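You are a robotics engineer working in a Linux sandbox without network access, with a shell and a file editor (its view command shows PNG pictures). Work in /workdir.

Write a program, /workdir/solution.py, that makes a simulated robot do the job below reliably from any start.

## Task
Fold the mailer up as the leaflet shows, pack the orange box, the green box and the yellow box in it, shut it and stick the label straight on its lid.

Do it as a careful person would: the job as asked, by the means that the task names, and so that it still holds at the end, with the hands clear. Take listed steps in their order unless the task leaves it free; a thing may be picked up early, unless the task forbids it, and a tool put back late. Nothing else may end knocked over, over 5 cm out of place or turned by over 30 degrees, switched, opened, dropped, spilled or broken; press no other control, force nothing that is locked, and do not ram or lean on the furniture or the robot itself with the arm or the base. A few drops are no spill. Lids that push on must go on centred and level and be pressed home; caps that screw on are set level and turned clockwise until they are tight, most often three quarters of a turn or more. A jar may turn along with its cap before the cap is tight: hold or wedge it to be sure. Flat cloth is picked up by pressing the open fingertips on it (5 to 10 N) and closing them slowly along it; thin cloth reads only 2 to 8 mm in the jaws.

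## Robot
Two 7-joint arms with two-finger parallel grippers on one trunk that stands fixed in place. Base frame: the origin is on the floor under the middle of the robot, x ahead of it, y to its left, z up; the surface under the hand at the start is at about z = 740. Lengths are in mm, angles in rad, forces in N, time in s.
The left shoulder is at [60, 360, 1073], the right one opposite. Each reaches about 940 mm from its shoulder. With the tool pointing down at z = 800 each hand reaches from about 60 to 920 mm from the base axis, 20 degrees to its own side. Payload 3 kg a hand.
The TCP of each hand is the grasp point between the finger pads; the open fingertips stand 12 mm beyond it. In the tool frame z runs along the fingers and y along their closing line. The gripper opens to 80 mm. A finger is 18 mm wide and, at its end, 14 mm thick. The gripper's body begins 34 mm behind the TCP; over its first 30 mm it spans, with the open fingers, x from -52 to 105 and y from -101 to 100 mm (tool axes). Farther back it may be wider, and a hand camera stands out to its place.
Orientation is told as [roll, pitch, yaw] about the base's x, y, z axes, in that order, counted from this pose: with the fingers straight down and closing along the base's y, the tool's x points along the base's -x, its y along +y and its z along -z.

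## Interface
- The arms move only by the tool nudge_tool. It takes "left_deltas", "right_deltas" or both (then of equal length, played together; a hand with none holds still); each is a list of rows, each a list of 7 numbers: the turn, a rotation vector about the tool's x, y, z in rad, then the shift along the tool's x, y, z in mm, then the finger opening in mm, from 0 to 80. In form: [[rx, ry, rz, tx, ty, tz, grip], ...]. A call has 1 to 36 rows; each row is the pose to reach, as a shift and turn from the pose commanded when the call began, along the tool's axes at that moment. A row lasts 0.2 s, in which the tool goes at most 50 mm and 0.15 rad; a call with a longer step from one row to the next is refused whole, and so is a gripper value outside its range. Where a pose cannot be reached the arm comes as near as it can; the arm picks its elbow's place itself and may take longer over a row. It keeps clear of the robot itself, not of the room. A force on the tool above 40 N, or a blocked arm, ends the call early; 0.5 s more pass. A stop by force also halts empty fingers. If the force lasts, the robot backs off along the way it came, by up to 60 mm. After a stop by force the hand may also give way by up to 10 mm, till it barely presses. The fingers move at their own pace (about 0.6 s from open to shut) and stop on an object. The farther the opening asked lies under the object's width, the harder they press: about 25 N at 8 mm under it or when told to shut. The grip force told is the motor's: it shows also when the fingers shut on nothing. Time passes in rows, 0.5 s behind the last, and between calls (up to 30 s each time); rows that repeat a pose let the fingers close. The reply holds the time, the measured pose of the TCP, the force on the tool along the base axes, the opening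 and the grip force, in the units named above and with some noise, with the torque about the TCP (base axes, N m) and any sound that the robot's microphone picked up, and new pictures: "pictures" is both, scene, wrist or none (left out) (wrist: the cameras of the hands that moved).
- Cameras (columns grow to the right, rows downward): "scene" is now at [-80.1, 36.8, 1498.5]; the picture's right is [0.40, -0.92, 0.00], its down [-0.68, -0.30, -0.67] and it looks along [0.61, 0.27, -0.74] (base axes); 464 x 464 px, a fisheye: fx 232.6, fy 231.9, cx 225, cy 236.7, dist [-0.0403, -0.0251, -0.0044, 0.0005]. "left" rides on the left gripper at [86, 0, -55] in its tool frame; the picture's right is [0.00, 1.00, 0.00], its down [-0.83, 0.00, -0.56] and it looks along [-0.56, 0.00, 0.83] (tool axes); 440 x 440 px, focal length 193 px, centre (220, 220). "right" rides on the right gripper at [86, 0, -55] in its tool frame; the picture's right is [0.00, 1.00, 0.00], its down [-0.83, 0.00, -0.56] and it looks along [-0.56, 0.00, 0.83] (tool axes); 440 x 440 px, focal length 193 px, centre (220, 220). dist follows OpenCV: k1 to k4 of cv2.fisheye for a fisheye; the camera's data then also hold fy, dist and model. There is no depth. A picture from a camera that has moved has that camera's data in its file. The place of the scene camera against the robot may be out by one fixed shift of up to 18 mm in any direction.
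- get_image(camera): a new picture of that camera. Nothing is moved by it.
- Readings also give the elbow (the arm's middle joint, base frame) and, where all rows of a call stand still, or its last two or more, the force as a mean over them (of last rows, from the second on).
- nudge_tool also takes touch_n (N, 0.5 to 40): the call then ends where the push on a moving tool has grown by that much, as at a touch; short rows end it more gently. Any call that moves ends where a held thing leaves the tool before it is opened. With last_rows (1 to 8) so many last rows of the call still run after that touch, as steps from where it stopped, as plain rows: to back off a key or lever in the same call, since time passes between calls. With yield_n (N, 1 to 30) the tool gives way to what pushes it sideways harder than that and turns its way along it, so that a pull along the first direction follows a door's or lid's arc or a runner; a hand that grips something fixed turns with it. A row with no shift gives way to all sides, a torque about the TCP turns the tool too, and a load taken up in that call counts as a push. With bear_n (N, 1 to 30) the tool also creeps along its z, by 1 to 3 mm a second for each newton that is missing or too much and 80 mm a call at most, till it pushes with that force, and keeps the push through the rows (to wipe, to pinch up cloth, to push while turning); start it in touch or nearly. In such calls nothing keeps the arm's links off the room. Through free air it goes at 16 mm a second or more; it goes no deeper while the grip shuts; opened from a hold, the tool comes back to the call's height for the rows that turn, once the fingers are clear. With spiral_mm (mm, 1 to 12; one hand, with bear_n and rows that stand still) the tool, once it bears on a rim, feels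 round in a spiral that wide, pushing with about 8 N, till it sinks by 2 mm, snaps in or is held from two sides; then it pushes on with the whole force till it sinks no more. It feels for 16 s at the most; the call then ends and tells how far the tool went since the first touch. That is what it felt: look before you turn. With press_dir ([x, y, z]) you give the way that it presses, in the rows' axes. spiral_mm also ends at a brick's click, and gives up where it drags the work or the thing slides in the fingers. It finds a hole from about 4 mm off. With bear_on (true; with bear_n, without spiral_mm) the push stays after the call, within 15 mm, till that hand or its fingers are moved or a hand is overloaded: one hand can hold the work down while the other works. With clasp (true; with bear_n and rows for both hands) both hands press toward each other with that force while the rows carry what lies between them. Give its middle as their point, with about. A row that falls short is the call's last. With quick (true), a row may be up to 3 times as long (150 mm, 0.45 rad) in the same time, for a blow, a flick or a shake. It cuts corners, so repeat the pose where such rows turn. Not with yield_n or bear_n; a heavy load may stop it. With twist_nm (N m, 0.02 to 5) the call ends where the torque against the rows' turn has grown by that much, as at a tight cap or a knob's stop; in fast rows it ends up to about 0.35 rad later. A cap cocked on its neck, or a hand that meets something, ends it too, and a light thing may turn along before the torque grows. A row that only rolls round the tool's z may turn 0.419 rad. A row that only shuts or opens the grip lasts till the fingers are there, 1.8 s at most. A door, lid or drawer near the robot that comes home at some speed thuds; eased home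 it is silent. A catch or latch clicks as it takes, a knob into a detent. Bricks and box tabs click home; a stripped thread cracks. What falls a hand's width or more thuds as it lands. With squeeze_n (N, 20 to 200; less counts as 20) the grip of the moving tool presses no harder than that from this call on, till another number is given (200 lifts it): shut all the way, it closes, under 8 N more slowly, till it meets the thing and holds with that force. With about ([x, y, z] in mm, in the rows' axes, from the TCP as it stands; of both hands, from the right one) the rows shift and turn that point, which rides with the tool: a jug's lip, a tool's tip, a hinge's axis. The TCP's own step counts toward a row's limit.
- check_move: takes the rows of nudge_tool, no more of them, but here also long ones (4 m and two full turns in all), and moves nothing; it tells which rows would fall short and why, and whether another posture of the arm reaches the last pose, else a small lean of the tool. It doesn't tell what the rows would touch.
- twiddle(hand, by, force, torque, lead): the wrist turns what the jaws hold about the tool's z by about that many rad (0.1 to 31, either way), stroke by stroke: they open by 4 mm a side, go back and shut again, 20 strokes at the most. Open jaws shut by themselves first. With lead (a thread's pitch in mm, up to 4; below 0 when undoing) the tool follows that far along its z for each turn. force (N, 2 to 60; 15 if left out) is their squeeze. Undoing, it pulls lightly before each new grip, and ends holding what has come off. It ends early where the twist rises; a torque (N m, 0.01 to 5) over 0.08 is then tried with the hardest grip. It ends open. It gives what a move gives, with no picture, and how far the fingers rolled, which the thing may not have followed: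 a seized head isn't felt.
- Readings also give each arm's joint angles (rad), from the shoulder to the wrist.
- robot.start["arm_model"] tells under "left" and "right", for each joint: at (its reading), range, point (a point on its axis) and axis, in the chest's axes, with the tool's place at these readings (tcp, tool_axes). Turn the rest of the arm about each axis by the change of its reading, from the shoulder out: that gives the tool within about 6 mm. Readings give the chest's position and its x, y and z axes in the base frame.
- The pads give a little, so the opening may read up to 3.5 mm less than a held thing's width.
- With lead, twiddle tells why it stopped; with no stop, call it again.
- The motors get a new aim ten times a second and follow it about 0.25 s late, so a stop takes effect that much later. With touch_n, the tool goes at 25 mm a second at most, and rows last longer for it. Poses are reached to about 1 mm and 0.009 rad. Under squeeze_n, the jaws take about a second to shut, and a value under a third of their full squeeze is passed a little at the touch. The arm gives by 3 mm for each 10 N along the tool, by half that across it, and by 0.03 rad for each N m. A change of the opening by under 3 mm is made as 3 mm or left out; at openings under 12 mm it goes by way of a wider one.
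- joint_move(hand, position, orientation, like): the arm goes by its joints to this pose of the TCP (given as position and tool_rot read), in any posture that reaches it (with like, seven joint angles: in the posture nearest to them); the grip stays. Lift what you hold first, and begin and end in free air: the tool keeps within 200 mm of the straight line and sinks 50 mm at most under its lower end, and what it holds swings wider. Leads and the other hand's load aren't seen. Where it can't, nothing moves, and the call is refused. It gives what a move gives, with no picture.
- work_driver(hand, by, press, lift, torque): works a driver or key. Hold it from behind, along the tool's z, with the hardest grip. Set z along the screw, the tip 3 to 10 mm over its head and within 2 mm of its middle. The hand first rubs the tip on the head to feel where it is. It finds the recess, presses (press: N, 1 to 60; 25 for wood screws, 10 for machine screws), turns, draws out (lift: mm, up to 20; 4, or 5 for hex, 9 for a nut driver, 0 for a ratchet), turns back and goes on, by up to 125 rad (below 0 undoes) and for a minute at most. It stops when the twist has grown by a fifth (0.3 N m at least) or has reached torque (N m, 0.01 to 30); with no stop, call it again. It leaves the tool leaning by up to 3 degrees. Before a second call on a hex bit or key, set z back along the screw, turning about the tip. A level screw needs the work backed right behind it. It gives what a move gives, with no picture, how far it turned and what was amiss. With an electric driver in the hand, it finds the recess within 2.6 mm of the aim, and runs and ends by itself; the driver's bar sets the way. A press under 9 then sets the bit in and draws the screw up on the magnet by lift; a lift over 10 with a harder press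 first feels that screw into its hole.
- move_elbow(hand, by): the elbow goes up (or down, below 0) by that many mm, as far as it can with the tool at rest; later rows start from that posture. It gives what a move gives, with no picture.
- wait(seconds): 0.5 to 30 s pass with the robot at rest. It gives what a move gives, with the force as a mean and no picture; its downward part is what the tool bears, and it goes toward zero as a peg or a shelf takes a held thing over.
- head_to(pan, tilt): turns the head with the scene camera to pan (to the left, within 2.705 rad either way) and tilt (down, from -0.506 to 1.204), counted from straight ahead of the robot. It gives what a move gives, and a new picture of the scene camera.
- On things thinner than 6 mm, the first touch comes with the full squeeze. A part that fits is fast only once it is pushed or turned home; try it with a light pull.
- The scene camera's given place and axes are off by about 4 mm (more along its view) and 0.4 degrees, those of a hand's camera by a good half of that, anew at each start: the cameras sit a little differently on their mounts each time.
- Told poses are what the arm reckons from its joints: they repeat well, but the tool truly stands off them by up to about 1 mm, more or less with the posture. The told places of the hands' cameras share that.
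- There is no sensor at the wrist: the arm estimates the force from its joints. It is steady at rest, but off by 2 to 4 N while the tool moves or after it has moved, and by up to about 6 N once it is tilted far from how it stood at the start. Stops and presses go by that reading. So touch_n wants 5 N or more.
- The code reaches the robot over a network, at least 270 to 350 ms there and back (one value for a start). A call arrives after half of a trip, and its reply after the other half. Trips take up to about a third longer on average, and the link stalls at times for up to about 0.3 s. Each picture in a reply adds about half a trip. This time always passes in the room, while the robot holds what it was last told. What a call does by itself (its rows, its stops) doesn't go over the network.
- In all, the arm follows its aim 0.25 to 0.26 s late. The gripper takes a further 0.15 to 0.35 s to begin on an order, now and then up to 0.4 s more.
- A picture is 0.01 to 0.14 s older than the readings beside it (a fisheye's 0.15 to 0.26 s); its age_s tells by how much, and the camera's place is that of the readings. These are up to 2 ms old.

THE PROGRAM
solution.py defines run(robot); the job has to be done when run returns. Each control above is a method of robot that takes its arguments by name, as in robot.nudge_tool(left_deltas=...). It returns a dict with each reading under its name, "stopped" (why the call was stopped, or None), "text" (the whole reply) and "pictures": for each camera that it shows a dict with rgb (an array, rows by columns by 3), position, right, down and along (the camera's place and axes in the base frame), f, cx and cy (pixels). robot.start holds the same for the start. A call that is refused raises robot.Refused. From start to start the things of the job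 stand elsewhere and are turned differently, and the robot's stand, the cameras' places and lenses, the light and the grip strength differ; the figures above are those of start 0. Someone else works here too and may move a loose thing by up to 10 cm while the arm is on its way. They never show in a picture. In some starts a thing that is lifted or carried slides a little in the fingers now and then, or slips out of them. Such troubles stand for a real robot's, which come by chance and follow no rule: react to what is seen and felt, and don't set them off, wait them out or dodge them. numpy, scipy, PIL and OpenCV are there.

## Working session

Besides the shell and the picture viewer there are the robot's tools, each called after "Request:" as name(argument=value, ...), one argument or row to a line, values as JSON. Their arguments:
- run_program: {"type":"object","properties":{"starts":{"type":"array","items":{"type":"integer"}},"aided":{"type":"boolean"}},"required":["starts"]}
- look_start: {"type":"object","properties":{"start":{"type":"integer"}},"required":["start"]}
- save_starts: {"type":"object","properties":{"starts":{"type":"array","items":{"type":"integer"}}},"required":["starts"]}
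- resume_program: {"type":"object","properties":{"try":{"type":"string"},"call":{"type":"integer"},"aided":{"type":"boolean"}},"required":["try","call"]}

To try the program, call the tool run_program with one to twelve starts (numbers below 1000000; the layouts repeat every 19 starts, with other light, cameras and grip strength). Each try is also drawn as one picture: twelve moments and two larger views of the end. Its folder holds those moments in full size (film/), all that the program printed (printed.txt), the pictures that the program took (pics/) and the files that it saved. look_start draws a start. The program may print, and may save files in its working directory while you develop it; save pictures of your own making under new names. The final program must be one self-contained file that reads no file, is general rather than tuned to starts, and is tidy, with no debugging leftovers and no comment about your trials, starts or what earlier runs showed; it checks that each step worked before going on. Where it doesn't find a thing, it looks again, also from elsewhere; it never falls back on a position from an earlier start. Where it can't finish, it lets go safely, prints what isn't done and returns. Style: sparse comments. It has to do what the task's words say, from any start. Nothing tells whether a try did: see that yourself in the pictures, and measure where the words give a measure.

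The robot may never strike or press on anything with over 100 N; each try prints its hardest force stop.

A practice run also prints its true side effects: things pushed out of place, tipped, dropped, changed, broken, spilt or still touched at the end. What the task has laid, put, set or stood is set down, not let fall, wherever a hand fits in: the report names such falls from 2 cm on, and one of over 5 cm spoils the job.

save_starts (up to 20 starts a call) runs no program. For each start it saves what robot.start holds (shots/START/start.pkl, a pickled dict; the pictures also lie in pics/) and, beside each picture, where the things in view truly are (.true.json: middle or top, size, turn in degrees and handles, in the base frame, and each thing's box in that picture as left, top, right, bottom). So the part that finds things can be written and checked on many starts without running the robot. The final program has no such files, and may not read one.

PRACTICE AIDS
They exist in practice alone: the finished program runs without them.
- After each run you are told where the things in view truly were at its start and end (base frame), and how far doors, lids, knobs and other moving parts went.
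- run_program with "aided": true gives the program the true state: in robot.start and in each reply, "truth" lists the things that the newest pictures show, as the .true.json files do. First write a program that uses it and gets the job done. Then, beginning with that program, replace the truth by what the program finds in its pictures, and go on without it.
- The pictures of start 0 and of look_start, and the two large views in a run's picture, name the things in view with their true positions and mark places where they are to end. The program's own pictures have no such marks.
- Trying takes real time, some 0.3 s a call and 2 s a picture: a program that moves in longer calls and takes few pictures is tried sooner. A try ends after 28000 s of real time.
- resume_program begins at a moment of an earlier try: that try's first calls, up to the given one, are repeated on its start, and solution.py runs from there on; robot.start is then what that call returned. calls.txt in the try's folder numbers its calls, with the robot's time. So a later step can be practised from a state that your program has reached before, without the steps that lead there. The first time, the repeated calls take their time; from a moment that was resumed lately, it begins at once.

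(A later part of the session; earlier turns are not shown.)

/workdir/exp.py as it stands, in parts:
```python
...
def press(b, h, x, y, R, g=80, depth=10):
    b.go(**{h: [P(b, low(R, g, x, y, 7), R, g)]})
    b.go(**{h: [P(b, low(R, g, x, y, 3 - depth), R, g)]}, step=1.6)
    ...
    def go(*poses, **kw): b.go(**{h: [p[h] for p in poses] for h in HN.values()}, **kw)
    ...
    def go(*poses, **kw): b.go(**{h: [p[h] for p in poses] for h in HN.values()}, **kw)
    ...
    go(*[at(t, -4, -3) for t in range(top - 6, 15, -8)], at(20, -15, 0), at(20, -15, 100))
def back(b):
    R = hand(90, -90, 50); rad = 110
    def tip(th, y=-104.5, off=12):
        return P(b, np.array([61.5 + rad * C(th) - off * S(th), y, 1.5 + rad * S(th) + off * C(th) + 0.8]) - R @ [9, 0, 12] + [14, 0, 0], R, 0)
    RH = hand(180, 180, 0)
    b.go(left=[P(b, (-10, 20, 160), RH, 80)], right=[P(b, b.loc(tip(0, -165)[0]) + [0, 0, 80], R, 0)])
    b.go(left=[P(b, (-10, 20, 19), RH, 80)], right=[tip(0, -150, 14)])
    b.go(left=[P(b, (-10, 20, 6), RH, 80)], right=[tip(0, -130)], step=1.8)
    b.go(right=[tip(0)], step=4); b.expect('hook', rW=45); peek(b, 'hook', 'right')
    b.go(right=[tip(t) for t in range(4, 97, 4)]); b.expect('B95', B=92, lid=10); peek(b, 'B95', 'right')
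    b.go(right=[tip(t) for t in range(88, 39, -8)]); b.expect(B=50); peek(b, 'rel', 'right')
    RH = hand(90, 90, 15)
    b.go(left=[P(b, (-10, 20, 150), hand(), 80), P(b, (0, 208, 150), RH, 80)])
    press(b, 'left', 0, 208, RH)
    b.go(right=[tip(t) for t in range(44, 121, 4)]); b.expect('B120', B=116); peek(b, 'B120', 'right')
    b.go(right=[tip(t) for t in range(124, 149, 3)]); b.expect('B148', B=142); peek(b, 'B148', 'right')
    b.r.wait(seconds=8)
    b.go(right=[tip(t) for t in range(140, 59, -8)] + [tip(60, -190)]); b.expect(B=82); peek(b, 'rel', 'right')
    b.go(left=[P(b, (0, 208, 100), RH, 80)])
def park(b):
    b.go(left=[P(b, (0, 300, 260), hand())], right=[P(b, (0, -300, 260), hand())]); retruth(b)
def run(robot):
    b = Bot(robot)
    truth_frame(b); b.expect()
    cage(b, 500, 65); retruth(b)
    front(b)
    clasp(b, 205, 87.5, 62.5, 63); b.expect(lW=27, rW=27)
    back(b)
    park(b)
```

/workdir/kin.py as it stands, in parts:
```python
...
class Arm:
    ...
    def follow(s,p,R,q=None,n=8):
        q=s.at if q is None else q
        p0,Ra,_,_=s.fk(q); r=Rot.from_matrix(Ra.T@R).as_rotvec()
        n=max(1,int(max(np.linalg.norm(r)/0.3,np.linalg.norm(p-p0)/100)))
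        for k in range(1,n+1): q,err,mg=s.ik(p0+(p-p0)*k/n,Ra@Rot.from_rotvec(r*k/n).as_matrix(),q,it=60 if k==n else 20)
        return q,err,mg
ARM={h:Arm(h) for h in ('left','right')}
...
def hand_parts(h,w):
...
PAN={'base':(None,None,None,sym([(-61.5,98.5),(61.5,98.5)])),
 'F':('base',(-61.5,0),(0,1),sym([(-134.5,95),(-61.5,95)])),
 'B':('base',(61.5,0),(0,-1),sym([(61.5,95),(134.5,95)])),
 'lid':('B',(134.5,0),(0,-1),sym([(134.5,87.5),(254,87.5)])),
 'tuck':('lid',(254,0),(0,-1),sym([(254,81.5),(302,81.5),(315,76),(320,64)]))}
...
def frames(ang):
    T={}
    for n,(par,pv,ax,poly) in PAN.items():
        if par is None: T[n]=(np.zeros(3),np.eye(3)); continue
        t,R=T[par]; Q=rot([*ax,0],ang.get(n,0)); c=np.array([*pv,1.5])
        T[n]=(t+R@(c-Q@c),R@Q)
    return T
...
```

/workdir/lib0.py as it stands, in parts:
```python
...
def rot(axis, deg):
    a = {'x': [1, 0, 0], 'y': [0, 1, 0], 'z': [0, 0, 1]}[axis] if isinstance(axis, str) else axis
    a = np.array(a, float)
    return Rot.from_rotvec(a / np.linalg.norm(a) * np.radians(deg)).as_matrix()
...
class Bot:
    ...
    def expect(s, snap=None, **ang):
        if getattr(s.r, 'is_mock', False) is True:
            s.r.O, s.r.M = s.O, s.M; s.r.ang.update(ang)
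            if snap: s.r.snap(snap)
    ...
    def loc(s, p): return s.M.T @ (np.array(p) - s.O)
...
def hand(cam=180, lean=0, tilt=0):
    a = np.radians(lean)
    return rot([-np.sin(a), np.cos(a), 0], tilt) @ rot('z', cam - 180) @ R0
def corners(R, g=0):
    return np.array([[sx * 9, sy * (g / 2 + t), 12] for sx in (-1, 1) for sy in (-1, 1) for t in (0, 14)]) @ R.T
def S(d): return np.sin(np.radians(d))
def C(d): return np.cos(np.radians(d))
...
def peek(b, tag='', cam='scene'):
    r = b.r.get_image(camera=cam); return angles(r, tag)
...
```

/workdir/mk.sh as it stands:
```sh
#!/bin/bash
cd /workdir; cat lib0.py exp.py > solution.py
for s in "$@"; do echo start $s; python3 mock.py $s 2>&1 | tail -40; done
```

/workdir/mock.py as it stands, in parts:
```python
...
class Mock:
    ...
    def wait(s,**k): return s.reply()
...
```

```bash
cd /workdir; cat kin.py; cat vis.py; cat mont.py
```

```text
"""offline model: arms, hands, mailer"""
import numpy as np, pickle, cv2
from scipy.spatial.transform import Rotation as Rot
from scipy.spatial import ConvexHull
from lib0 import rot, R0
np.set_printoptions(precision=2, suppress=True, linewidth=200)
AM = pickle.load(open('/workdir/shots/0/start.pkl','rb'))['arm_model']
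CH = np.array([0,0,1073.])
def rv(a,t):
    K=np.array([[0,-a[2],a[1]],[a[2],0,-a[0]],[-a[1],a[0],0]]); return np.eye(3)+np.sin(t)*K+(1-np.cos(t))*K@K
class Arm:
    def __init__(s,h):
        m=AM[h]; s.h=h; s.at=np.array(m['at']); s.rng=np.array(m['range']); s.pt=np.array(m['point'])+CH
        s.ax=np.array(m['axis']); s.ax/=np.linalg.norm(s.ax,axis=1)[:,None]; s.tcp=np.array(m['tcp'])+CH; s.R=np.array(m['tool_axes']).T
    def fk(s,q):
        R=np.eye(3); t=np.zeros(3); P=[];A=[]
        for i in range(7):
            P.append(R@s.pt[i]+t); A.append(R@s.ax[i])
            Q=rv(s.ax[i],q[i]-s.at[i]); t=t+R@(s.pt[i]-Q@s.pt[i]); R=R@Q
        return R@s.tcp+t,R@s.R,np.array(P),np.array(A)
    def ik(s,p,R,q=None,it=60):
        q=(s.at if q is None else q).copy(); mid=s.rng.mean(1); half=(s.rng[:,1]-s.rng[:,0])/2
        for k in range(it):
            p1,R1,P,A=s.fk(q)
            e=np.r_[(p-p1)/300,Rot.from_matrix(R@R1.T).as_rotvec()]
            J=np.vstack([np.cross(A,p1-P).T/300,A.T])
            u=(q-mid)/half; g=-u**7*0.3-0.01*u
            if k>it-12: g*=0
            Jp=J.T@np.linalg.inv(J@J.T+1e-4*np.eye(6))
            dq=Jp@e+(np.eye(7)-Jp@J)@g
            dq*=min(1,0.3/(np.abs(dq).max()+1e-9))
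            q=np.clip(q+dq,s.rng[:,0],s.rng[:,1])
        p1,R1,P,A=s.fk(q)
        err=np.linalg.norm(p-p1)+300*np.linalg.norm(Rot.from_matrix(R@R1.T).as_rotvec())
        return q,err,np.minimum(q-s.rng[:,0],s.rng[:,1]-q)
    def follow(s,p,R,q=None,n=8):
        q=s.at if q is None else q
        p0,Ra,_,_=s.fk(q); r=Rot.from_matrix(Ra.T@R).as_rotvec()
        n=max(1,int(max(np.linalg.norm(r)/0.3,np.linalg.norm(p-p0)/100)))
        for k in range(1,n+1): q,err,mg=s.ik(p0+(p-p0)*k/n,Ra@Rot.from_rotvec(r*k/n).as_matrix(),q,it=60 if k==n else 20)
        return q,err,mg
ARM={h:Arm(h) for h in ('left','right')}
class Cvx:
    def __init__(s,name,V,col=(200,200,200)):
        s.name=name; s.V=np.array(V,float); s.col=col; s._h=None
    def moved(s,p,R):
        c=Cvx(s.name,s.V@R.T+p,s.col); c._h=s.faces(); return c
    def faces(s):
        if s._h is None: s._h=ConvexHull(s.V).simplices
        return s._h
def gjk(A,B):
    """signed-ish distance between convex point sets (negative: rough depth)"""
    v=A.mean(0)-B.mean(0); S=[]
    for _ in range(40):
        w=A[np.argmin(A@v)]-B[np.argmax(B@v)]
        if S and v@v-v@w<1e-4*np.linalg.norm(v)+1e-9: return np.linalg.norm(v)
        S.append(w); v,S=closest(S)
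        if v@v<1e-8: break
    else: return np.linalg.norm(v)
    D=(A[:,None]-B[None]).reshape(-1,3)
    return ConvexHull(D).equations[:,3].max()
def closest(S):
    import itertools
    best=None; n=len(S)
    for k in range(n):
        for c in itertools.combinations(range(n-1),k):
            T=np.array([S[i] for i in c]+[S[-1]])
            if k==0: v=T[0]
            else:
                E=T[:-1]-T[-1]; G=E@E.T
                if abs(np.linalg.det(G))<1e-9: continue
                l=np.linalg.solve(G,-E@T[-1])
                if l.min()<0 or l.sum()>1: continue
                v=T[-1]+l@E
            if best is None or v@v<best[0]@best[0]-1e-12: best=(v,list(T))
    return best
def box(x,y,z): return [[a,b,c] for a in x for b in y for c in z]
def cyl(a,b,r,n=10):
    a=np.array(a,float);b=np.array(b,float); d=(b-a)/np.linalg.norm(b-a); u=np.cross(d,[0.3,0.5,0.81]); u/=np.linalg.norm(u); v=np.cross(d,u)
    return [c+r*(np.cos(t)*u+np.sin(t)*v) for c in (a,b) for t in np.arange(n)*2*np.pi/n]
def hand_parts(h,w):
    m=1 if h=='right' else -1; P=[]
    for s in (1,-1):
        P.append(Cvx('fing'+'+-'[s<0],box((-9,9),(s*w/2,s*(w/2+14)),(12,))+box((-10.5,10.5),(s*w/2,s*(w/2+26)),(-26,-36)),(60,60,60)))
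    P.append(Cvx('body',box((-19,19),(-96,96),(-34,))+box((-22,22),(-102,102),(-45,))+box((-27,27),(-102,102),(-100,))+box((-32,32),(-45,45),(-90,-105))))
    P.append(Cvx('block',box((-53,-25),(-17,17),(-44,-82)),(30,30,30)))
    P.append(Cvx('cam',np.array(box((-13,13),(-13,13),(-13,13)))@rot('y',-34).T+[91,0,-63],(30,30,30)))
    P.append(Cvx('stalk',cyl((30,0,-92),(91,0,-63),5,6),(30,30,30)))
    P.append(Cvx('l7',cyl((0,0,-100),(0,0,-155),46)))
    P.append(Cvx('grip7',box((-30,30),(-92,92),(-108,-145))))
    P.append(Cvx('l6',cyl((0,0,-155),(0,0,-290),50)))
    return P
def arm_parts(h,p,R,w,q=None):
    P=[c.moved(p,R) for c in hand_parts(h,w)]
    if q is not None:
        _,_,J,A=ARM[h].fk(q); sg=1 if h=='right' else -1
        P.append(Cvx('wrist',cyl(J[5]-50*A[5],J[5]+50*A[5],52)+cyl(p-207*R[:,2]-45*A[5],p-207*R[:,2]+45*A[5],45)))
        fa=A[4]*sg; e=J[5]-384*fa
        P.append(Cvx('fore',cyl(e,J[5]-230*fa,62)))
        P.append(Cvx('fore2',cyl(J[5]-230*fa,J[5]-229*fa,60)+cyl(J[5]+sg*50*A[5],J[5]+sg*130*A[5],48)))
        P.append(Cvx('elbow',cyl(J[3]-100*A[3],J[3]+100*A[3],62)))
        P.append(Cvx('upper',cyl(J[1],J[2],65)))
    for c in P:
        if c.col==(200,200,200): c.col=(230,190,170) if h=='left' else (170,200,235)
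    return P
def sym(P): return P+[(x,-y) for x,y in P[::-1]]
def mir(P): return [(x,-y) for x,y in P]
def mx(P): return [(-x,y) for x,y in P]
EAR=[(63.5,95),(132,95),(130,126),(117,151),(66,151),(63.5,148)]
WING=[(138,87.5),(143,105),(155,123),(170,137),(187,150),(224,150),(246,87.5)]
PAN={'base':(None,None,None,sym([(-61.5,98.5),(61.5,98.5)])),
 'F':('base',(-61.5,0),(0,1),sym([(-134.5,95),(-61.5,95)])),
 'B':('base',(61.5,0),(0,-1),sym([(61.5,95),(134.5,95)])),
 'lid':('B',(134.5,0),(0,-1),sym([(134.5,87.5),(254,87.5)])),
 'tuck':('lid',(254,0),(0,-1),sym([(254,81.5),(302,81.5),(315,76),(320,64)]))}
for n,s in (('l',1),('r',-1)):
    f=(lambda P:P) if s>0 else mir
    PAN[n+'FE']=('F',(0,95*s),(s,0),f(mx(EAR))); PAN[n+'BE']=('B',(0,95*s),(s,0),f(EAR))
    PAN[n+'O']=('base',(0,98.5*s),(s,0),f([(-62.3,98.5),(62.3,98.5),(62.3,171.4),(-62.3,171.4)]))
    PAN[n+'T']=(n+'O',(0,171.4*s),(s,0),f([(-58.5,171.4),(58.5,171.4),(58.5,178.2),(-58.5,178.2)]))
    PAN[n+'I']=(n+'T',(0,178.2*s),(s,0),f([(-58.3,178.2),(58.3,178.2),(55,248),(-55,248)]))
    PAN[n+'W']=('lid',(0,87.5*s),(s,0),f(WING))
def frames(ang):
    T={}
    for n,(par,pv,ax,poly) in PAN.items():
        if par is None: T[n]=(np.zeros(3),np.eye(3)); continue
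        t,R=T[par]; Q=rot([*ax,0],ang.get(n,0)); c=np.array([*pv,1.5])
        T[n]=(t+R@(c-Q@c),R@Q)
    return T
def mailer_parts(ang,O=np.zeros(3),M=np.eye(3)):
    T=frames(ang)
    return [Cvx(n,[[x,y,z] for x,y in PAN[n][3] for z in (0,3)],(170,130,80)).moved(O+M@T[n][0],M@T[n][1]) for n in PAN]
def near(A,B,lim=10,skip=()):
    out=[]
    for a in A:
        la,ha=a.V.min(0),a.V.max(0)
        for b in B:
            if (a.name,b.name) in skip: continue
            if np.linalg.norm(np.maximum(0,np.maximum(la-b.V.max(0),b.V.min(0)-ha)))>lim: continue
            d=gjk(a.V,b.V)
            if d<lim: out.append((round(d,1),a.name,b.name))
    return sorted(out)
def render(parts,centre,az,el,scale=1.0,size=(500,500),text=''):
    d=-np.array([np.cos(np.radians(el))*np.cos(np.radians(az)),np.cos(np.radians(el))*np.sin(np.radians(az)),np.sin(np.radians(el))])
    r=np.array([-np.sin(np.radians(az)),np.cos(np.radians(az)),0]); dn=np.cross(d,r)
    W,H=size; im=np.full((H,W,3),255,np.uint8); Z=np.full((H,W),1e9); I=np.full((H,W),-1)
    for k,c in enumerate(parts):
        U=(c.V-centre)@np.array([r,dn,d]).T*scale+[W/2,H/2,0]
        for f in c.faces():
            T=U[f]; n=np.cross(T[1]-T[0],T[2]-T[0])
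            if abs(n[2])<1e-6: continue
            x0,y0=np.maximum(np.floor(T[:,:2].min(0)),0).astype(int); x1,y1=np.minimum(np.ceil(T[:,:2].max(0))+1,[W,H]).astype(int)
            if x1<=x0 or y1<=y0: continue
            m=np.zeros((y1-y0,x1-x0),np.uint8); cv2.fillConvexPoly(m,np.round((T[:,:2]-[x0,y0])*16).astype(np.int32),1,shift=4)
            yy,xx=np.nonzero(m); yy+=y0; xx+=x0
            z=np.clip(T[0,2]-(n[0]*(xx-T[0,0])+n[1]*(yy-T[0,1]))/n[2],T[:,2].min(),T[:,2].max()); ok=z<Z[yy,xx]; yy,xx=yy[ok],xx[ok]
            n/=np.linalg.norm(n); n*=-np.sign(n[2]); Z[yy,xx]=z[ok]; I[yy,xx]=k; im[yy,xx]=np.array(c.col)*(0.7+0.3*n@[-0.4,-0.6,-0.7])
    im[1:][I[1:]!=I[:-1]]=0; im[:,1:][I[:,1:]!=I[:,:-1]]=0
    cv2.putText(im,text,(4,14),0,0.5,(200,0,0),1)
    return im
import numpy as np, cv2, json, glob, pickle
from PIL import Image
def load(f):
    c=json.load(open(f[:-4]+'.json')); c['rgb']=np.array(Image.open(f).convert('RGB'))
    for k in ('position','right','down','along'): c[k]=np.array(c[k],float)
    return c
def project(c,P):
    d=np.asarray(P,float)-c['position']
    x,y,z=d@c['right'],d@c['down'],d@c['along']
    if c.get('model')=='fisheye':
        r=np.hypot(x,y); th=np.arctan2(r,z); k=c['dist']
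        td=th*(1+k[0]*th**2+k[1]*th**4+k[2]*th**6+k[3]*th**8)/np.maximum(r,1e-9)
        return np.stack([c['cx']+c['f']*x*td,c['cy']+c['fy']*y*td],-1)
    z=np.where(z>1,z,np.nan)
    return np.stack([c['cx']+c['f']*x/z,c['cy']+c['f']*y/z],-1)
def ortho(c,o,ex,ey,xr,yr,s):
    xs=np.arange(xr[0],xr[1],1/s); ys=np.arange(yr[0],yr[1],1/s)
    P=np.array(o,float)+xs[None,:,None]*np.array(ex)+ys[:,None,None]*np.array(ey)
    uv=np.nan_to_num(project(c,P),nan=-10).astype(np.float32)-0.5
    return cv2.remap(c['rgb'],uv[...,0],uv[...,1],cv2.INTER_CUBIC)
def grid(im,xr,yr,s,st=20):
    im=im.copy(); ov=im.copy()
    for x in range(int(np.ceil(xr[0]/st)*st),xr[1],st):
        u=int(round((x-xr[0])*s)); cv2.line(ov,(u,0),(u,im.shape[0]),(0,255,255),1); cv2.putText(im,str(x),(u+2,12),0,0.4,(255,0,0),1)
    for y in range(int(np.ceil(yr[0]/st)*st),yr[1],st):
        v=int(round((y-yr[0])*s)); cv2.line(ov,(0,v),(im.shape[1],v),(0,255,255),1); cv2.putText(im,str(y),(0,v-2),0,0.4,(255,0,0),1)
    return cv2.addWeighted(im,0.8,ov,0.2,0)
import sys
from PIL import Image
out=sys.argv[1]; cols=int(sys.argv[2]); size=int(sys.argv[3]); fs=sys.argv[4:]
ims=[Image.open(f).convert('RGB') for f in fs]
ims=[i.resize((size,int(size*i.height/i.width)),Image.LANCZOS) for i in ims]
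h=max(i.height for i in ims)
M=Image.new('RGB',(cols*size,h*((len(ims)+cols-1)//cols)))
for k,i in enumerate(ims): M.paste(i,((k%cols)*size,(k//cols)*h))
M.save(out)
```

```bash
cd /workdir; ls runs/018_start0 runs/018_start0/pics runs/018_start0/film; cat runs/018_start0/calls.txt | cut -c1-150; cat runs/018_start0/log.txt | cut -c1-260; ls v
```

```text
runs/018_start0:
calls.txt
film
film.png
log.txt
pics
printed.txt
solution.py

runs/018_start0/film:
00_0s.png
01_10s.png
02_17s.png
03_39s.png
04_44s.png
05_60s.png
06_68s.png
07_82s.png
08_89s.png
09_112s.png
10_118s.png
11_124s.png

runs/018_start0/pics:
000_left.json
000_left.png
000_right.json
000_right.png
000_scene.json
000_scene.png
005_scene.json
005_scene.png
013_left.json
013_left.png
017_left.json
017_left.png
025_left.json
025_left.png
033_right.json
033_right.png
036_right.json
036_right.png
038_right.json
038_right.png
045_right.json
045_right.png
047_right.json
047_right.png
051_right.json
051_right.png
055_scene.json
055_scene.png
1 4.1 s nudge_tool
2 6.5 s nudge_tool
3 9.5 s nudge_tool
4 9.9 s get_image
5 14.0 s nudge_tool
6 17.2 s nudge_tool
7 20.7 s nudge_tool
8 28.8 s nudge_tool
9 29.9 s nudge_tool
10 30.2 s get_image
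11 39.3 s wait
12 44.0 s nudge_tool
13 44.4 s get_image
14 46.2 s nudge_tool
15 51.6 s nudge_tool
16 54.5 s nudge_tool
17 59.7 s nudge_tool
18 60.1 s get_image
19 63.9 s nudge_tool
20 67.5 s nudge_tool
21 69.3 s nudge_tool
22 72.7 s nudge_tool
23 75.1 s nudge_tool
24 75.5 s get_image
25 81.5 s nudge_tool
26 82.0 s get_image
27 84.4 s nudge_tool
28 84.8 s get_image
29 89.4 s nudge_tool
30 91.1 s nudge_tool
31 93.8 s nudge_tool
32 99.0 s nudge_tool
33 99.4 s get_image
34 102.4 s nudge_tool
35 102.8 s get_image
36 111.9 s wait
37 116.5 s nudge_tool
38 116.8 s get_image
39 118.5 s nudge_tool
40 123.0 s nudge_tool
41 123.5 s get_image
t=4.1 l [-84.7 168.3  19.8] e[ 0.3  0.3 -0.2] F[-0.1 -0.7  0.8] w0 r [  84.9 -168.1   19.4] e[-0.1 -0.1 -0.6] F[-0.6  0.2 -0.8] w0  
t=6.5 l [-77.4 161.1  11.9] e[-0.1  0.8 -0.6] F[-1.1  3.   0.6] w0 r [  77.6 -160.8   12.6] e[ 0.3 -0.5  0.1] F[ 0.8 -1.5 -0.4] w0  
t=9.5 l [-81.6 165.4 112.2] e[0.4 0.4 0.2] F[ 2.  -1.9 -0.3] w0 r [  82.2 -165.1  112.6] e[ 0.2 -0.1  0.6] F[-0.6 -0.2 -0.4] w0  
frame [500.1  65.4 740. ] 0.4
     {'M': ([500.0, 65.0, 742.0], -90.0, 0)}
t=14.0 l [-162.7   59.8  108.5] e[-0.1 -0.2  0.3] F[ 2.7 -0.2 -0.6] w0 r [ 33.9 -44.3  95.8] e[0.  0.7 0.8] F[-1.   1.6 -0.7] w80  
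t=17.2 l [-156.5   59.6   -4.2] e[ 1.1 -0.4  0.6] F[0.9 0.4 0.6] w0 r [ 34.3 -44.2  22.8] e[0.4 0.8 0.8] F[-0.5  1.  -0.9] w80  
t=20.7 l [-143.4   59.9   -4.9] e[ 0.2 -0.1 -0.1] F[-0.2  2.4 -1.7] w0 r [ 34.2 -44.2  18. ] e[ 3.3  0.8 11. ] F[-3.7 -3.3 24.8] w80  
t=28.8 l [-22.9  59.4  42. ] e[-2.1 -0.6  4.7] F[-7.2  2.1 14.3] w0 r [ 34.9 -43.8  18.1] e[ 4.   1.2 11.1] F[-1.8 -1.6 23.1] w80  
t=29.9 l [-21.5  59.4  39.4] e[-1.6 -0.6  3.9] F[-4.5  1.4 12.3] w0 r [ 35.  -43.8  18.1] e[ 4.1  1.2 11.1] F[-2.  -1.7 23.7] w80  
    F {'M': ([501.0, 66.0, 741.0], -90.0, 0), 'left front ear': -44.4, 'front wall': 151.4, 'right front ear': -44.4}
t=44.0 l [-117.6   59.7  158.2] e[-0.  -0.3  0. ] F[ 2.5  0.3 -2.1] w0 r [ 35.1 -43.7  18.1] e[ 4.2  1.3 11.1] F[-1.7 -1.5 24. ] w80  
    rel {'M': ([501.0, 66.0, 741.0], -90.0, 0), 'front wall': 90.7, 'right front ear': -26.2, 'left front ear': -26.2}
t=46.2 l [-116.3   60.2  158.1] e[ 1.3  0.2 -0.1] F[ 2.8  0.4 -2.3] w0 r [ 33.7 -44.9 115.4] e[-0.2  0.1  0.4] F[-1.1  1.9 -0.8] w80  
t=51.6 l [205.3 166.9  20.9] e[ 0.3 -0.1  0.9] F[ 1.6 -0.9 -0.3] w0 r [ 204.7 -167.2   20.1] e[-0.3 -0.2  0.1] F[-0.7  1.   0.1] w0  
t=54.5 l [205.  159.8  12.5] e[0.  4.8 0.5] F[2.3 9.8 0. ] w0 r [ 205.9 -159.7   12.8] e[ 0.9 -4.7  0.8] F[ -3.6 -10.2   3.7] w0  
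t=59.7 l [205.9 131.1  64.9] e[0.9 2.4 2.3] F[4.  4.8 3. ] w0 r [ 206.8 -131.    65.9] e[ 1.8 -2.2  3.3] F[ 1.3 -5.1  5. ] w0  
    clasp {'M': ([502.0, 67.0, 742.0], -90.0, 0), 'left lid wing': 61.0, 'right lid wing': 60.7}
t=63.9 l [205.  171.  137.7] e[-0.  -0.   0.1] F[ 2.1 -1.5  1.3] w0 r [ 204.7 -171.2  138. ] e[-0.3 -0.3  0.4] F[-1.1  0.1 -0.1] w0  
t=67.5 l [ -9.6  20.  159.4] e[ 0.4 -0.  -0.6] F[ 2.2 -0.  -0.7] w80 r [ 185.3 -180.5   94.5] e[-0.2 -0.5 -0.6] F[2.7 0.8 0.4] w0  
t=69.3 l [-9.8 19.7 18.2] e[ 0.2 -0.3 -0.8] F[ 0.5 -0.5  1. ] w80 r [ 185.6 -164.8   17.2] e[0.1 0.2 0.1] F[ 3.7  1.3 -0.8] w0  
t=72.7 l [-9.8 19.8 14.4] e[ 0.2 -0.2  8.4] F[-5.7  4.1 24.8] w80 r [ 185.6 -145.    15.3] e[ 0.1 -0.   0.2] F[ 3.   1.5 -1.2] w0  
t=75.1 l [-9.6 19.8 14.4] e[ 0.4 -0.2  8.4] F[-5.1  3.5 23.9] w80 r [ 185.  -119.6   15.6] e[-0.5 -0.1  0.5] F[4.  0.8 0.7] w0  
    hook {'M': ([502.0, 67.0, 741.0], -90.0, 0), 'right lid wing': 41.1, 'front wall': 90.4, 'left front ear': -26.2, 'right front ear': -26.2}
t=81.5 l [-9.3 19.6 14.4] e[ 0.7 -0.4  8.4] F[-4.7  3.5 24.3] w80 r [  52.1 -119.9  111.8] e[ 0.1 -0.4  0.5] F[5.  0.3 0.3] w0  
    B95 {'M': ([502.0, 67.0, 741.0], -90.0, 0), 'right lid wing': 59.1, 'front wall': 90.4, 'back wall': 86.0, 'left front ear': -26.2, 'lid': 4.3, 'right front ear': -26.2}
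t=84.4 l [-9.3 19.6 14.4] e[ 0.7 -0.4  8.4] F[-5.2  3.8 25.4] w80 r [ 151.2 -120.5   83.2] e[-0.8 -1.   0.2] F[ 3.7 -1.2 -1.4] w0  
    rel {'M': ([502.0, 67.0, 741.0], -90.0, 0), 'right lid wing': 55.2, 'front wall': 90.4, 'back wall': 33.7, 'left front ear': -26.2, 'right front ear': -26.2}
t=89.4 l [ -0.4 208.2 149.6] e[-0.4  0.2 -0.4] F[2.2 1.  0. ] w80 r [ 151.7 -119.7   82.9] e[-0.3 -0.2 -0.1] F[ 4.5  0.4 -0.6] w0  
t=91.1 l [  0.5 202.5  20.1] e[ 0.5  0.1 -0.8] F[ 0.7 -1.  -1.1] w80 r [ 151.6 -119.8   82.9] e[-0.4 -0.3 -0.1] F[ 3.6  1.5 -0.4] w0  
t=93.8 l [  0.8 202.3  16.1] e[ 0.8 -0.1  9.2] F[-7.1 -1.2 28.3] w80 r [ 151.3 -119.9   83.2] e[-0.7 -0.4  0.2] F[ 4.   1.8 -0.4] w0  
t=99.0 l [  0.9 202.3  16.1] e[ 0.9 -0.1  9.2] F[-5.9 -1.9 27.6] w80 r [   9.6 -119.9   93. ] e[-0.5 -0.4  0.6] F[3.6 1.9 0. ] w0  
    B120 {'M': ([496.0, 80.0, 742.0], -88.0, 0), 'left wall top': -0.9, 'left inner wall': 1.0, 'right front ear': -26.1, 'left front ear': -26.1, 'front wall': 90.3}
t=102.4 l [  1.  202.3  16.1] e[ 1.  -0.1  9.2] F[-6.1 -2.  28. ] w80 r [ -24.4 -119.6   51.7] e[-0.2 -0.1  0.5] F[ 3.2  2.3 -1.2] w0  
    B148 {'M': ([496.0, 80.0, 742.0], -88.0, 0), 'left wall top': -1.0, 'left inner wall': 1.0, 'right front ear': -26.1, 'left front ear': -26.1, 'front wall': 90.3}
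t=116.5 l [  1.3 202.4  16.1] e[ 1.3 -0.   9.2] F[-5.5 -2.2 27.8] w80 r [ 120.7 -204.7  104.4] e[0.6 0.2 0. ] F[ 2.7  2.  -1. ] w0  
    rel {'M': ([497.0, 80.0, 742.0], -88.0, 0), 'left wall top': -1.0, 'left inner wall': 1.0, 'left front ear': -26.1, 'right lid wing': 31.0}
t=118.5 l [ -0.2 208.3  99.1] e[-0.2  0.3 -0.9] F[ 3.6 -1.7 -0.2] w80 r [ 121.1 -204.8  104.3] e[ 1.   0.2 -0.1] F[ 3.6  1.6 -0.7] w0  
t=123.0 l [  0.5 300.4 260.2] e[0.5 0.4 0.2] F[ 0.8  0.1 -1.2] w80 r [   0.5 -300.9  260.2] e[ 0.5 -0.9  0.2] F[-0.1  0.3 -0.5] w0  
frame [496.1  80.3 740. ] 1.9
     {'M': ([496.0, 80.0, 742.0], -88.0, 0), 'left inner wall': 0.8, 'left wall top': -0.9, 'left front ear': -26.1, 'left lid wing': 28.8, 'right front ear': -26.1}
a.png
b.png
film.png
m0.png
m1.png
m2.png
m3.png
m4.png
```

View /workdir/start0/pics/000_scene.png

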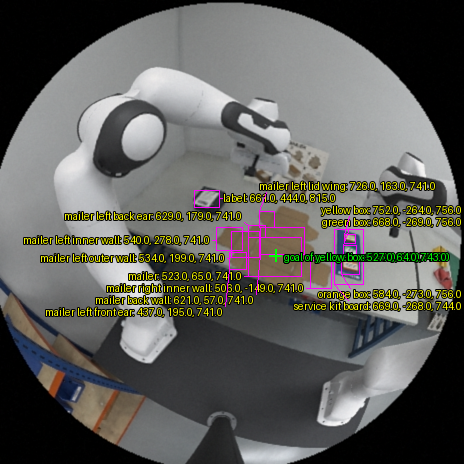

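```bash
cd /workdir; python3 mont.py v/a.png 4 440 runs/018_start0/film/0[5-9]*.png runs/018_start0/film/1*.png runs/018_start0/pics/036_right.png; ls v start0 pics | head -40
```

```text
pics:

start0:
pics

v:
a.png
b.png
film.png
m0.png
m1.png
m2.png
m3.png
m4.png
```

View /workdir/v/a.png

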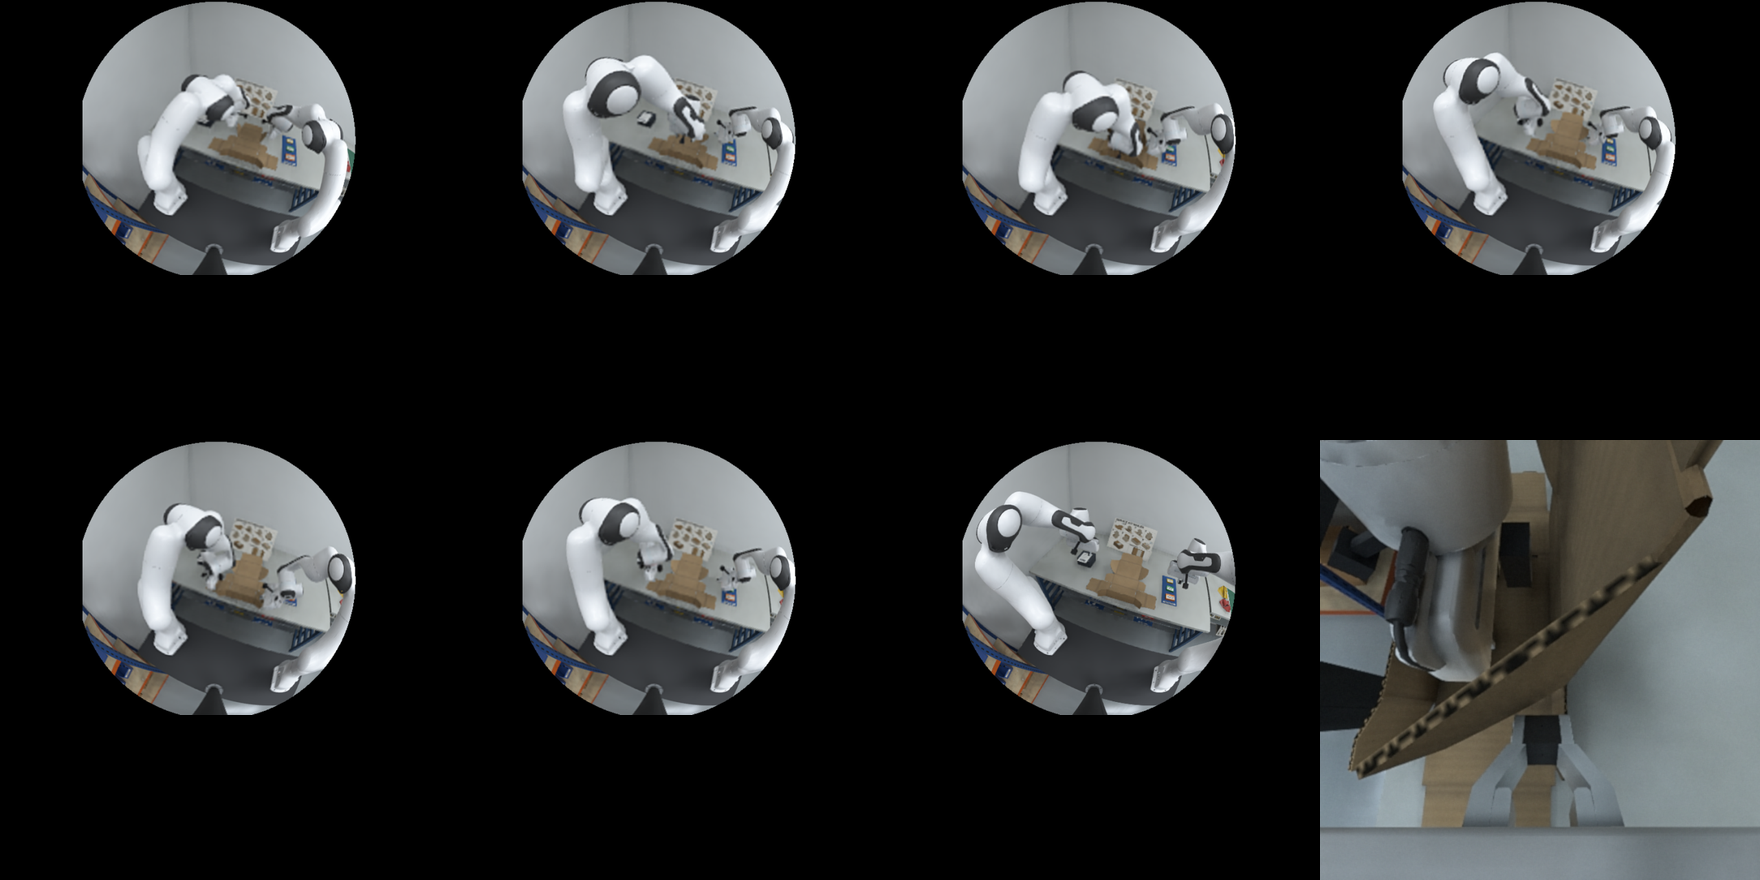

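```bash
cd /workdir; cat > sdf.py <<'E'
"""fast clearance of a hand against sampled mailer panels"""
from kin import *
from lib0 import hand, S, C, corners
from functools import lru_cache
def _pts(poly, st=5):
    P=np.array(poly,float); out=[]
    for a,b in zip(P,np.roll(P,-1,0)):
        n=int(np.linalg.norm(b-a)/st)+1; out+=[a+(b-a)*t/n for t in range(n)]
    lo,hi=P.min(0),P.max(0)
    for x in np.arange(lo[0]+5,hi[0],2.4*st):
        for y in np.arange(lo[1]+5,hi[1],2.4*st):
            if cv2.pointPolygonTest(P.astype(np.float32),(x,y),False)>0: out.append([x,y])
    return np.c_[np.array(out),np.full(len(out),1.5)]
PTS={n:_pts(PAN[n][3]) for n in PAN}
def cloud(ang, skip=('base',)):
    T=frames(ang); N=[n for n in PAN if n not in skip]
    return np.vstack([PTS[n]@T[n][1].T+T[n][0] for n in N]), np.concatenate([[n]*len(PTS[n]) for n in N])
@lru_cache(None)
def prims(w):
    out=[]
    for c in hand_parts('right',w):
        E=np.unique(np.round(ConvexHull(c.V).equations,4),axis=0); out.append((c.name,E,c.V))
    return out
def clear(p,R,w,cl,fingers=False,ignore=(),floor=3):
    P,N=cl; Q=(P-p)@R; best=(99,'','')
    for name,E,V in prims(int(round(w))):
        f=name.startswith('fing')
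        if f and not fingers: continue
        k=np.all((Q>V.min(0)-30)&(Q<V.max(0)+30),1)
        if f and ignore: k&=~np.isin(N,ignore)
        if k.any():
            d=(Q[k]@E[:,:3].T+E[:,3]).max(1)-1.5; i=d.argmin()
            if d[i]<best[0]: best=(d[i],name,N[k][i])
        if not f:
            z=(V@R[2]).min()+p[2]-floor
            if z<best[0]: best=(z,name,'table')
    return best
def touch(R,g,pt,n,soft=1.0):
    c=corners(R,g); d=-c@np.array(n,float); w=np.exp((d-d.max())/soft); m=w@c/w.sum()
    return np.array(pt,float)-m+np.array(n)*(d.max()+m@n)
def reach(h,p,R,O=((353,0),(353,80),(501,-30),(501,80))):
    out=[]
    for x,y in O:
        q,e,m=ARM[h].follow(np.array([x,y,740.])+p,R); out.append(round(float(m.min()),2) if e<1 else -round(float(e)))
    return out
E
cat > t1.py <<'E'
from sdf import *
import time
for th in (55,70,90,110,130,145):
  cl=cloud(dict(F=90,B=th,lW=28,rW=30,lFE=-26,rFE=-26))
  n=np.array([S(th),0,-C(th)]); res=[]
  for y in (-75,):
   for rad in (80,):
    for az in (-90,-70,-50,-30,0):
      row=[]
      for tilt in (20,35,50,60):
        R=hand(az+180,az,tilt); pt=np.array([61.5+rad*C(th),y,1.5+rad*S(th)])+1.5*n
        p=touch(R,0,pt,n); c=clear(p,R,0,cl,True,('B','lid'))
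        R2=hand(az,az,tilt); c2=clear(touch(R2,0,pt,n),R2,0,cl,True,('B','lid'))
        row.append(f'{c[0]:4.0f} {c[1]:5.5}/{c[2]:4.4}|{c2[0]:4.0f} {c2[1]:5.5}/{c2[2]:4.4}')
      print(th,az,*row,sep='   ')
E
time python3 t1.py
```

```text
55   -90    -27 body /rW  | -27 body /rW      -27 body /rW  | -27 body /rW      -22 body /rW  | -22 body /rW      -12 body /rW  | -15 block/rW  
55   -70    -27 body /rW  | -27 body /rW      -27 body /rW  | -27 body /rW      -18 body /rW  | -18 body /rW       -9 body /rW  |  -9 block/rW  
55   -50    -28 body /lid | -28 body /lid     -28 body /rW  | -28 body /rW       -9 body /rW  | -12 block/rW       -4 stalk/rW  | -10 block/rW  
55   -30    -29 body /lid | -29 body /lid     -21 l7   /tuck| -21 l7   /tuck     -5 stalk/rW  | -10 block/lid      -5 stalk/rW  | -13 block/rW  
55   0    -28 body /rW  | -28 body /rW      -27 l7   /tuck| -27 l7   /tuck     -3 l7   /tuck|  -8 block/lid      -1 stalk/lid |  -9 block/lid 
70   -90    -25 body /rW  | -25 body /rW      -27 body /rW  | -27 body /rW      -24 body /rW  | -24 body /rW      -14 body /rW  | -14 body /rW  
70   -70    -26 body /rW  | -26 body /rW      -29 body /rW  | -29 body /rW      -17 body /rW  | -17 body /rW       -8 body /rW  |  -8 body /rW  
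70   -50    -29 body /rW  | -29 body /rW      -19 body /rW  | -19 body /rW       -6 stalk/rW  |  -9 block/lid      -7 cam  /lid |   0 block/rW  
70   -30    -28 l7   /tuck| -28 l7   /tuck     -3 stalk/lid | -13 block/lid      -2 stalk/lid |  -6 block/lid      -7 cam  /lid |  -1 block/rW  
70   0    -27 l7   /tuck| -27 l7   /tuck     -3 l7   /tuck|  -8 block/lid      -1 stalk/lid |  -6 block/lid      -2 cam  /tuck|   1 fing+/rW  
90   -90    -28 body /rW  | -28 body /rW      -29 body /rW  | -29 body /rW      -28 body /rW  | -28 body /rW      -25 body /rW  | -25 body /rW  
90   -70    -25 body /rW  | -25 body /rW      -27 body /rW  | -27 body /rW      -17 body /rW  | -17 body /rW       -9 body /rW  |  -9 body /rW  
90   -50    -22 body /rW  | -22 body /rW      -11 cam  /lid | -10 body /rW       -4 cam  /lid |  -0 body /rW        3 fing-/rW  |   3 fing+/rW  
90   -30     -3 stalk/lid |  -8 block/lid      -5 stalk/lid |  -1 block/lid      -5 cam  /lid |   6 fing+/rW        7 fing-/rW  |   7 fing+/rW  
90   0     -1 stalk/lid | -14 block/lid      -1 stalk/lid |  -3 block/lid      -8 cam  /lid |   1 fing+/rW        0 fing-/rW  |   0 fing+/rW  
110   -90    -28 body /rW  | -28 body /rW      -29 body /rW  | -29 body /rW      -25 body /rW  | -25 body /rW      -28 body /rW  | -28 body /rW  
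110   -70    -24 body /rW  | -24 body /rW      -18 body /rW  | -18 body /rW      -18 body /rW  | -18 body /rW      -16 body /rW  | -16 body /rW  
110   -50     -7 body /rW  |  -7 body /rW       -1 body /rW  |  -1 body /rW        5 fing-/rW  |   5 fing+/rW        4 fing-/rW  |   4 fing+/rW  
110   -30    -12 cam  /lid |   4 block/lid       4 cam  /lid |   8 fing+/rW        8 fing-/rW  |   8 fing+/rW        8 fing-/rW  |   8 fing+/rW  
110   0     -2 cam  /tuck|   1 fing+/rW       -2 cam  /rW  |   1 fing+/rW        0 fing-/rW  |   0 fing+/rW       -0 fing-/rW  |  -0 fing+/rW  
130   -90    -23 body /rW  | -23 body /rW      -21 body /rW  | -21 body /rW      -20 body /rW  | -20 body /rW      -21 body /rW  | -21 body /rW  
130   -70     -9 body /rW  |  -9 body /rW       -7 body /rW  |  -7 body /rW       -2 body /rW  |  -2 body /rW       -2 body /rW  |  -2 body /rW  
130   -50      5 fing-/rW  |   5 fing+/rW        5 fing-/rW  |   5 fing+/rW        6 fing-/rW  |   6 fing+/rW        6 fing-/rW  |   6 fing+/rW  
130   -30      8 cam  /lid |   8 fing+/rW        8 fing-/rW  |   8 fing+/rW        7 fing-/rW  |   7 fing+/rW        7 fing-/rW  |   7 fing+/rW  
130   0      0 fing-/rW  |   0 fing+/rW        0 fing-/rW  |   0 fing+/rW       -0 fing-/rW  |  -0 fing+/rW        0 fing-/rW  |   0 fing+/rW  
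145   -90     -9 body /rW  |  -9 body /rW       -6 body /rW  |  -6 body /rW       -7 body /rW  |  -7 body /rW       -8 body /rFE |  -8 body /rFE 
145   -70      2 body /rW  |   2 body /rW        6 fing-/rW  |   6 fing+/rW        5 fing-/rW  |   5 fing+/rW        4 block/rBE |  -2 cam  /tabl
145   -50      5 fing-/rW  |   5 fing+/rW        6 fing-/rW  |   6 fing+/rW        6 fing-/rW  |   6 fing+/rW        5 fing-/rW  |  -2 cam  /tabl
145   -30      8 fing-/rW  |   8 fing+/rW        7 fing-/rW  |   7 fing+/rW        6 fing-/rW  |   6 fing+/rW        6 fing-/rW  |  -2 cam  /tabl
145   0      0 fing-/rW  |   0 fing+/rW        0 fing-/rW  |   0 fing+/rW        0 fing-/rW  |   0 fing+/rW        0 fing-/rW  |  -2 cam  /tabl
real	0m2.059s
user	0m1.751s
sys	0m0.260s
```

```bash
cd /workdir; cat > t1.py <<'E'
from sdf import *
TH=(55,70,90,110,130,145)
CL={th:cloud(dict(F=90,B=th,lW=28,rW=32,lFE=-26,rFE=-26)) for th in TH}
res=[]
for y in (-80,):
 for rad in (82,):
  for az in (-70,-60,-50,-40,-30):
   for tilt in (35,42,50):
    for roll in range(-180,180,15):
      R=hand(az+180,az,tilt)@rot('z',roll); cs=[]
      for th in TH:
        n=np.array([S(th),0,-C(th)]); pt=np.array([61.5+rad*C(th),y,1.5+rad*S(th)])+1.5*n
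        cs.append(clear(touch(R,0,pt,n),R,0,CL[th]))
      res.append((min(c[0] for c in cs[1:]),az,tilt,roll,cs,R))
res.sort(key=lambda t:-t[0])
for m,az,tilt,roll,cs,R in res[:14]:
    print(az,tilt,roll,*[f'{c[0]:.0f} {c[1]}/{c[2]}' for c in cs],reach('right',np.array([125,-85,70.]),R),reach('right',np.array([10,-85,70.]),R),sep=' | ')
E
time python3 t1.py
```

```text
-40 | 42 | -30 | -20 body/rW | -1 stalk/rW | -1 cam/rW | -0 cam/rW | 22 body/rBE | 16 body/rBE | [0.92, 1.04, 0.9, 0.79] | [0.57, 0.7, 1.0, 1.06]
-30 | 50 | -30 | -10 body/lid | -1 stalk/rW | -1 cam/rW | 12 cam/lid | 21 body/rBE | 13 body/rBE | [1.07, 1.02, 0.75, 0.61] | [0.69, 0.82, 1.06, 0.96]
-40 | 50 | -30 | -9 body/lid | -1 stalk/rW | -2 cam/rW | 9 cam/lid | 14 body/rBE | 12 body/rBE | [0.99, 1.07, 0.82, 0.71] | [0.63, 0.74, 1.08, 1.01]
-30 | 50 | -165 | -15 block/lid | -2 block/lid | 12 block/lid | 25 body/rW | 30 cam/table | 13 cam/rBE | [1.07, 1.02, 0.74, 0.6] | [0.69, 0.82, 1.05, 0.95]
-70 | 50 | -30 | -4 stalk/rW | -3 stalk/rW | -1 cam/rW | -2 cam/rW | 9 body/rW | 14 body/rW | [0.76, 0.86, 1.0, 0.92] | [0.45, 0.58, 0.83, 0.95]
-60 | 50 | -30 | -6 body/lid | -2 stalk/rW | -3 cam/rW | 2 cam/rW | 11 body/rBE | 16 body/rBE | [0.83, 0.93, 0.95, 0.86] | [0.5, 0.62, 0.91, 1.03]
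-50 | 42 | -30 | -20 body/lid | -1 stalk/rW | 0 stalk/rW | -4 cam/lid | 17 body/rBE | 17 body/rBE | [0.85, 0.96, 0.95, 0.85] | [0.52, 0.65, 0.93, 1.07]
-40 | 50 | -45 | -23 body/tuck | -3 stalk/rW | -4 cam/rW | 10 cam/rW | 14 body/rBE | 6 body/rBE | [0.99, 1.07, 0.82, 0.71] | [0.63, 0.75, 1.08, 1.01]
-50 | 50 | -30 | -8 body/lid | -1 stalk/rW | -4 cam/rW | 5 cam/rW | 9 body/rBE | 14 body/rBE | [0.9, 1.01, 0.89, 0.79] | [0.56, 0.68, 0.99, 1.06]
-60 | 50 | -45 | -24 body/lid | -4 stalk/rW | -1 cam/rW | 2 cam/rW | 5 body/rBE | 4 body/rBE | [0.83, 0.93, 0.95, 0.86] | [0.5, 0.62, 0.91, 1.03]
-50 | 50 | 0 | -5 body/rW | -2 stalk/rW | -4 cam/lid | 10 body/rW | 22 body/rW | 18 block/rBE | [0.9, 1.01, 0.89, 0.8] | [0.56, 0.68, 0.99, 1.06]
-40 | 50 | 135 | -23 body/tuck | -4 block/rW | 5 block/rW | 20 block/lid | 14 body/rBE | 6 body/rBE | [-149, -196, -196, -258] | [-129, -177, -141, -205]
-30 | 42 | -30 | -21 body/lid | -2 stalk/rW | -4 cam/rW | 2 cam/rW | 28 body/rBE | 20 body/rBE | [0.99, 1.09, 0.84, 0.72] | [0.63, 0.76, 1.08, 1.02]
-50 | 35 | -15 | -20 body/lid | -1 body/rW | -4 stalk/lid | -2 cam/lid | 21 cam/lid | 27 body/rBE | [0.81, 0.92, 1.0, 0.9] | [0.49, 0.62, 0.88, 1.03]
real	0m14.536s
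user	0m14.333s
sys	0m0.087s
```

```bash
cd /workdir; cat >> lib0.py <<'E'
def touch(R, g, pt, n, soft=1.0):
    n = np.array(n, float); c = corners(R, g); d = -c @ n; w = np.exp((d - d.max()) / soft); m = w @ c / w.sum()
    return np.array(pt, float) - m + n * (d.max() + m @ n)
E
python3 - <<'E'
s=open('/workdir/exp.py').read()
a=s.index('def back(b):'); z=s.index('def park(b):')
s=s[:a]+'''def back(b):
    R = hand(90, -90, 50); rad = 110
    def tip(th, y=-104.5, off=12):
        return P(b, np.array([61.5 + rad * C(th) - off * S(th), y, 1.5 + rad * S(th) + off * C(th) + 0.8]) - R @ [9, 0, 12] + [14, 0, 0], R, 0)
    RH = hand(180, 180, 0); XH = -28; YH = 20
    b.go(left=[P(b, (XH, YH, 160), RH, 80)], right=[P(b, b.loc(tip(0, -165)[0]) + [0, 0, 80], R, 0)])
    b.go(left=[P(b, (XH, YH, 19), RH, 80)], right=[tip(0, -150, 14)])
    b.go(left=[P(b, (XH, YH, 6), RH, 80)], right=[tip(0, -130)], step=1.8)
    b.go(right=[tip(0)], step=4); b.expect('hook', rW=45)
    b.go(right=[tip(t) for t in range(4, 113, 4)]); b.expect('B95', B=102, lid=5); peek(b, 'B95', 'right')
    b.go(right=[tip(t) for t in range(104, 31, -8)] + [tip(32, -200)]); b.expect(B=55, rW=32); peek(b, 'rel', 'right')
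    RH = hand(90, 90, 15)
    def at(th, rad=82, y=-78):
        R = hand(-30, -30, np.interp(th, [90, 140], [52, 38])); n = np.array([S(th), 0, -C(th)])
        return P(b, touch(R, 0, np.array([61.5 + rad * C(th), y, 1.5 + rad * S(th)]) + 1.5 * n, n), R, 0)
    b.go(left=[P(b, (XH, YH, 150), hand(), 80), P(b, (0, 200, 150), RH, 80)], right=[(at(50, 110, -220)[0], None), at(35, 100, -220)])
    press(b, 'left', 0, 200, RH)
    b.go(right=[at(30, 100, -220), at(28, 100), at(40, 82)]); b.expect('in'); peek(b, 'in', 'right')
    b.go(right=[at(t) for t in range(44, 121, 4)]); b.expect('B120', B=116); peek(b, 'B120', 'right')
    b.go(right=[at(t) for t in range(124, 146, 3)]); b.expect('B148', B=142); peek(b, 'B148', 'right')
    b.r.wait(seconds=8)
    b.go(right=[at(t) for t in range(136, 55, -8)] + [at(56, 90, -220)]); b.expect(B=82); peek(b, 'rel', 'right')
    b.go(left=[P(b, (0, 208, 100), RH, 80)])
'''+s[z:]
s=s[:s.index('def run(')]+'''def run(robot):
    b = Bot(robot)
    if b.mock:
        b.O = np.array([501, 65, 740.]); b.expect(F=90, lFE=-26, rFE=-26, lW=28, rW=28); robot.check = False
        b.go(left=[P(b, (205, 171, 138), hand(-90, 90, 5), 0)], right=[P(b, (205, -171, 138), hand(90, -90, 5), 0)]); robot.check = True
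    else: b.O = np.array([502, 67, 740.])
    back(b)
    park(b)
'''
open('/workdir/exp.py','w').write(s)
E
./mk.sh 0
```

```text
start 0
3  rblock/table:4.8
4  lfing+/base:-9.0 lfing-/base:-9.0 rblock/table:2.8 lbody/F:4.7 lbody/lFE:5.5
5  rfing+/rW:-14.8 rfing-/rW:-14.4 rblock/table:2.8 rbody/rW:5.8
6  rfing+/rW:-9.8 rfing-/rW:-9.1 lbody/rfing-:24.9
7  rbody/rW:0.6
8  IK right err432 margin0.00 j7
10  lfing+/lI:-10.0 lfing-/lI:-10.0
11  rblock/rW:-0.7 rblock/lid:-0.5 rcam/table:0.4 IK right err539 margin0.00 j7
12  rbody/lid:-48.9 rbody/rW:-38.9 rgrip7/tuck:-35.5 rl7/rW:-30.0 rgrip7/lid:-29.7 rfing-/lid:-21.6 rblock/lid:-21.1 IK right err504 margin0.00 j7
13  rfing-/lid:-26.8 rfing+/lid:-17.8 rfing+/rW:-14.3 rfing-/B:-11.3 rbody/rW:-8.7 rblock/lid:-8.7 rbody/lid:-8.5 IK right err418 margin0.00 j7
14  IK right err486 margin0.00 j7
16  IK right err939 margin0.00 j7
```

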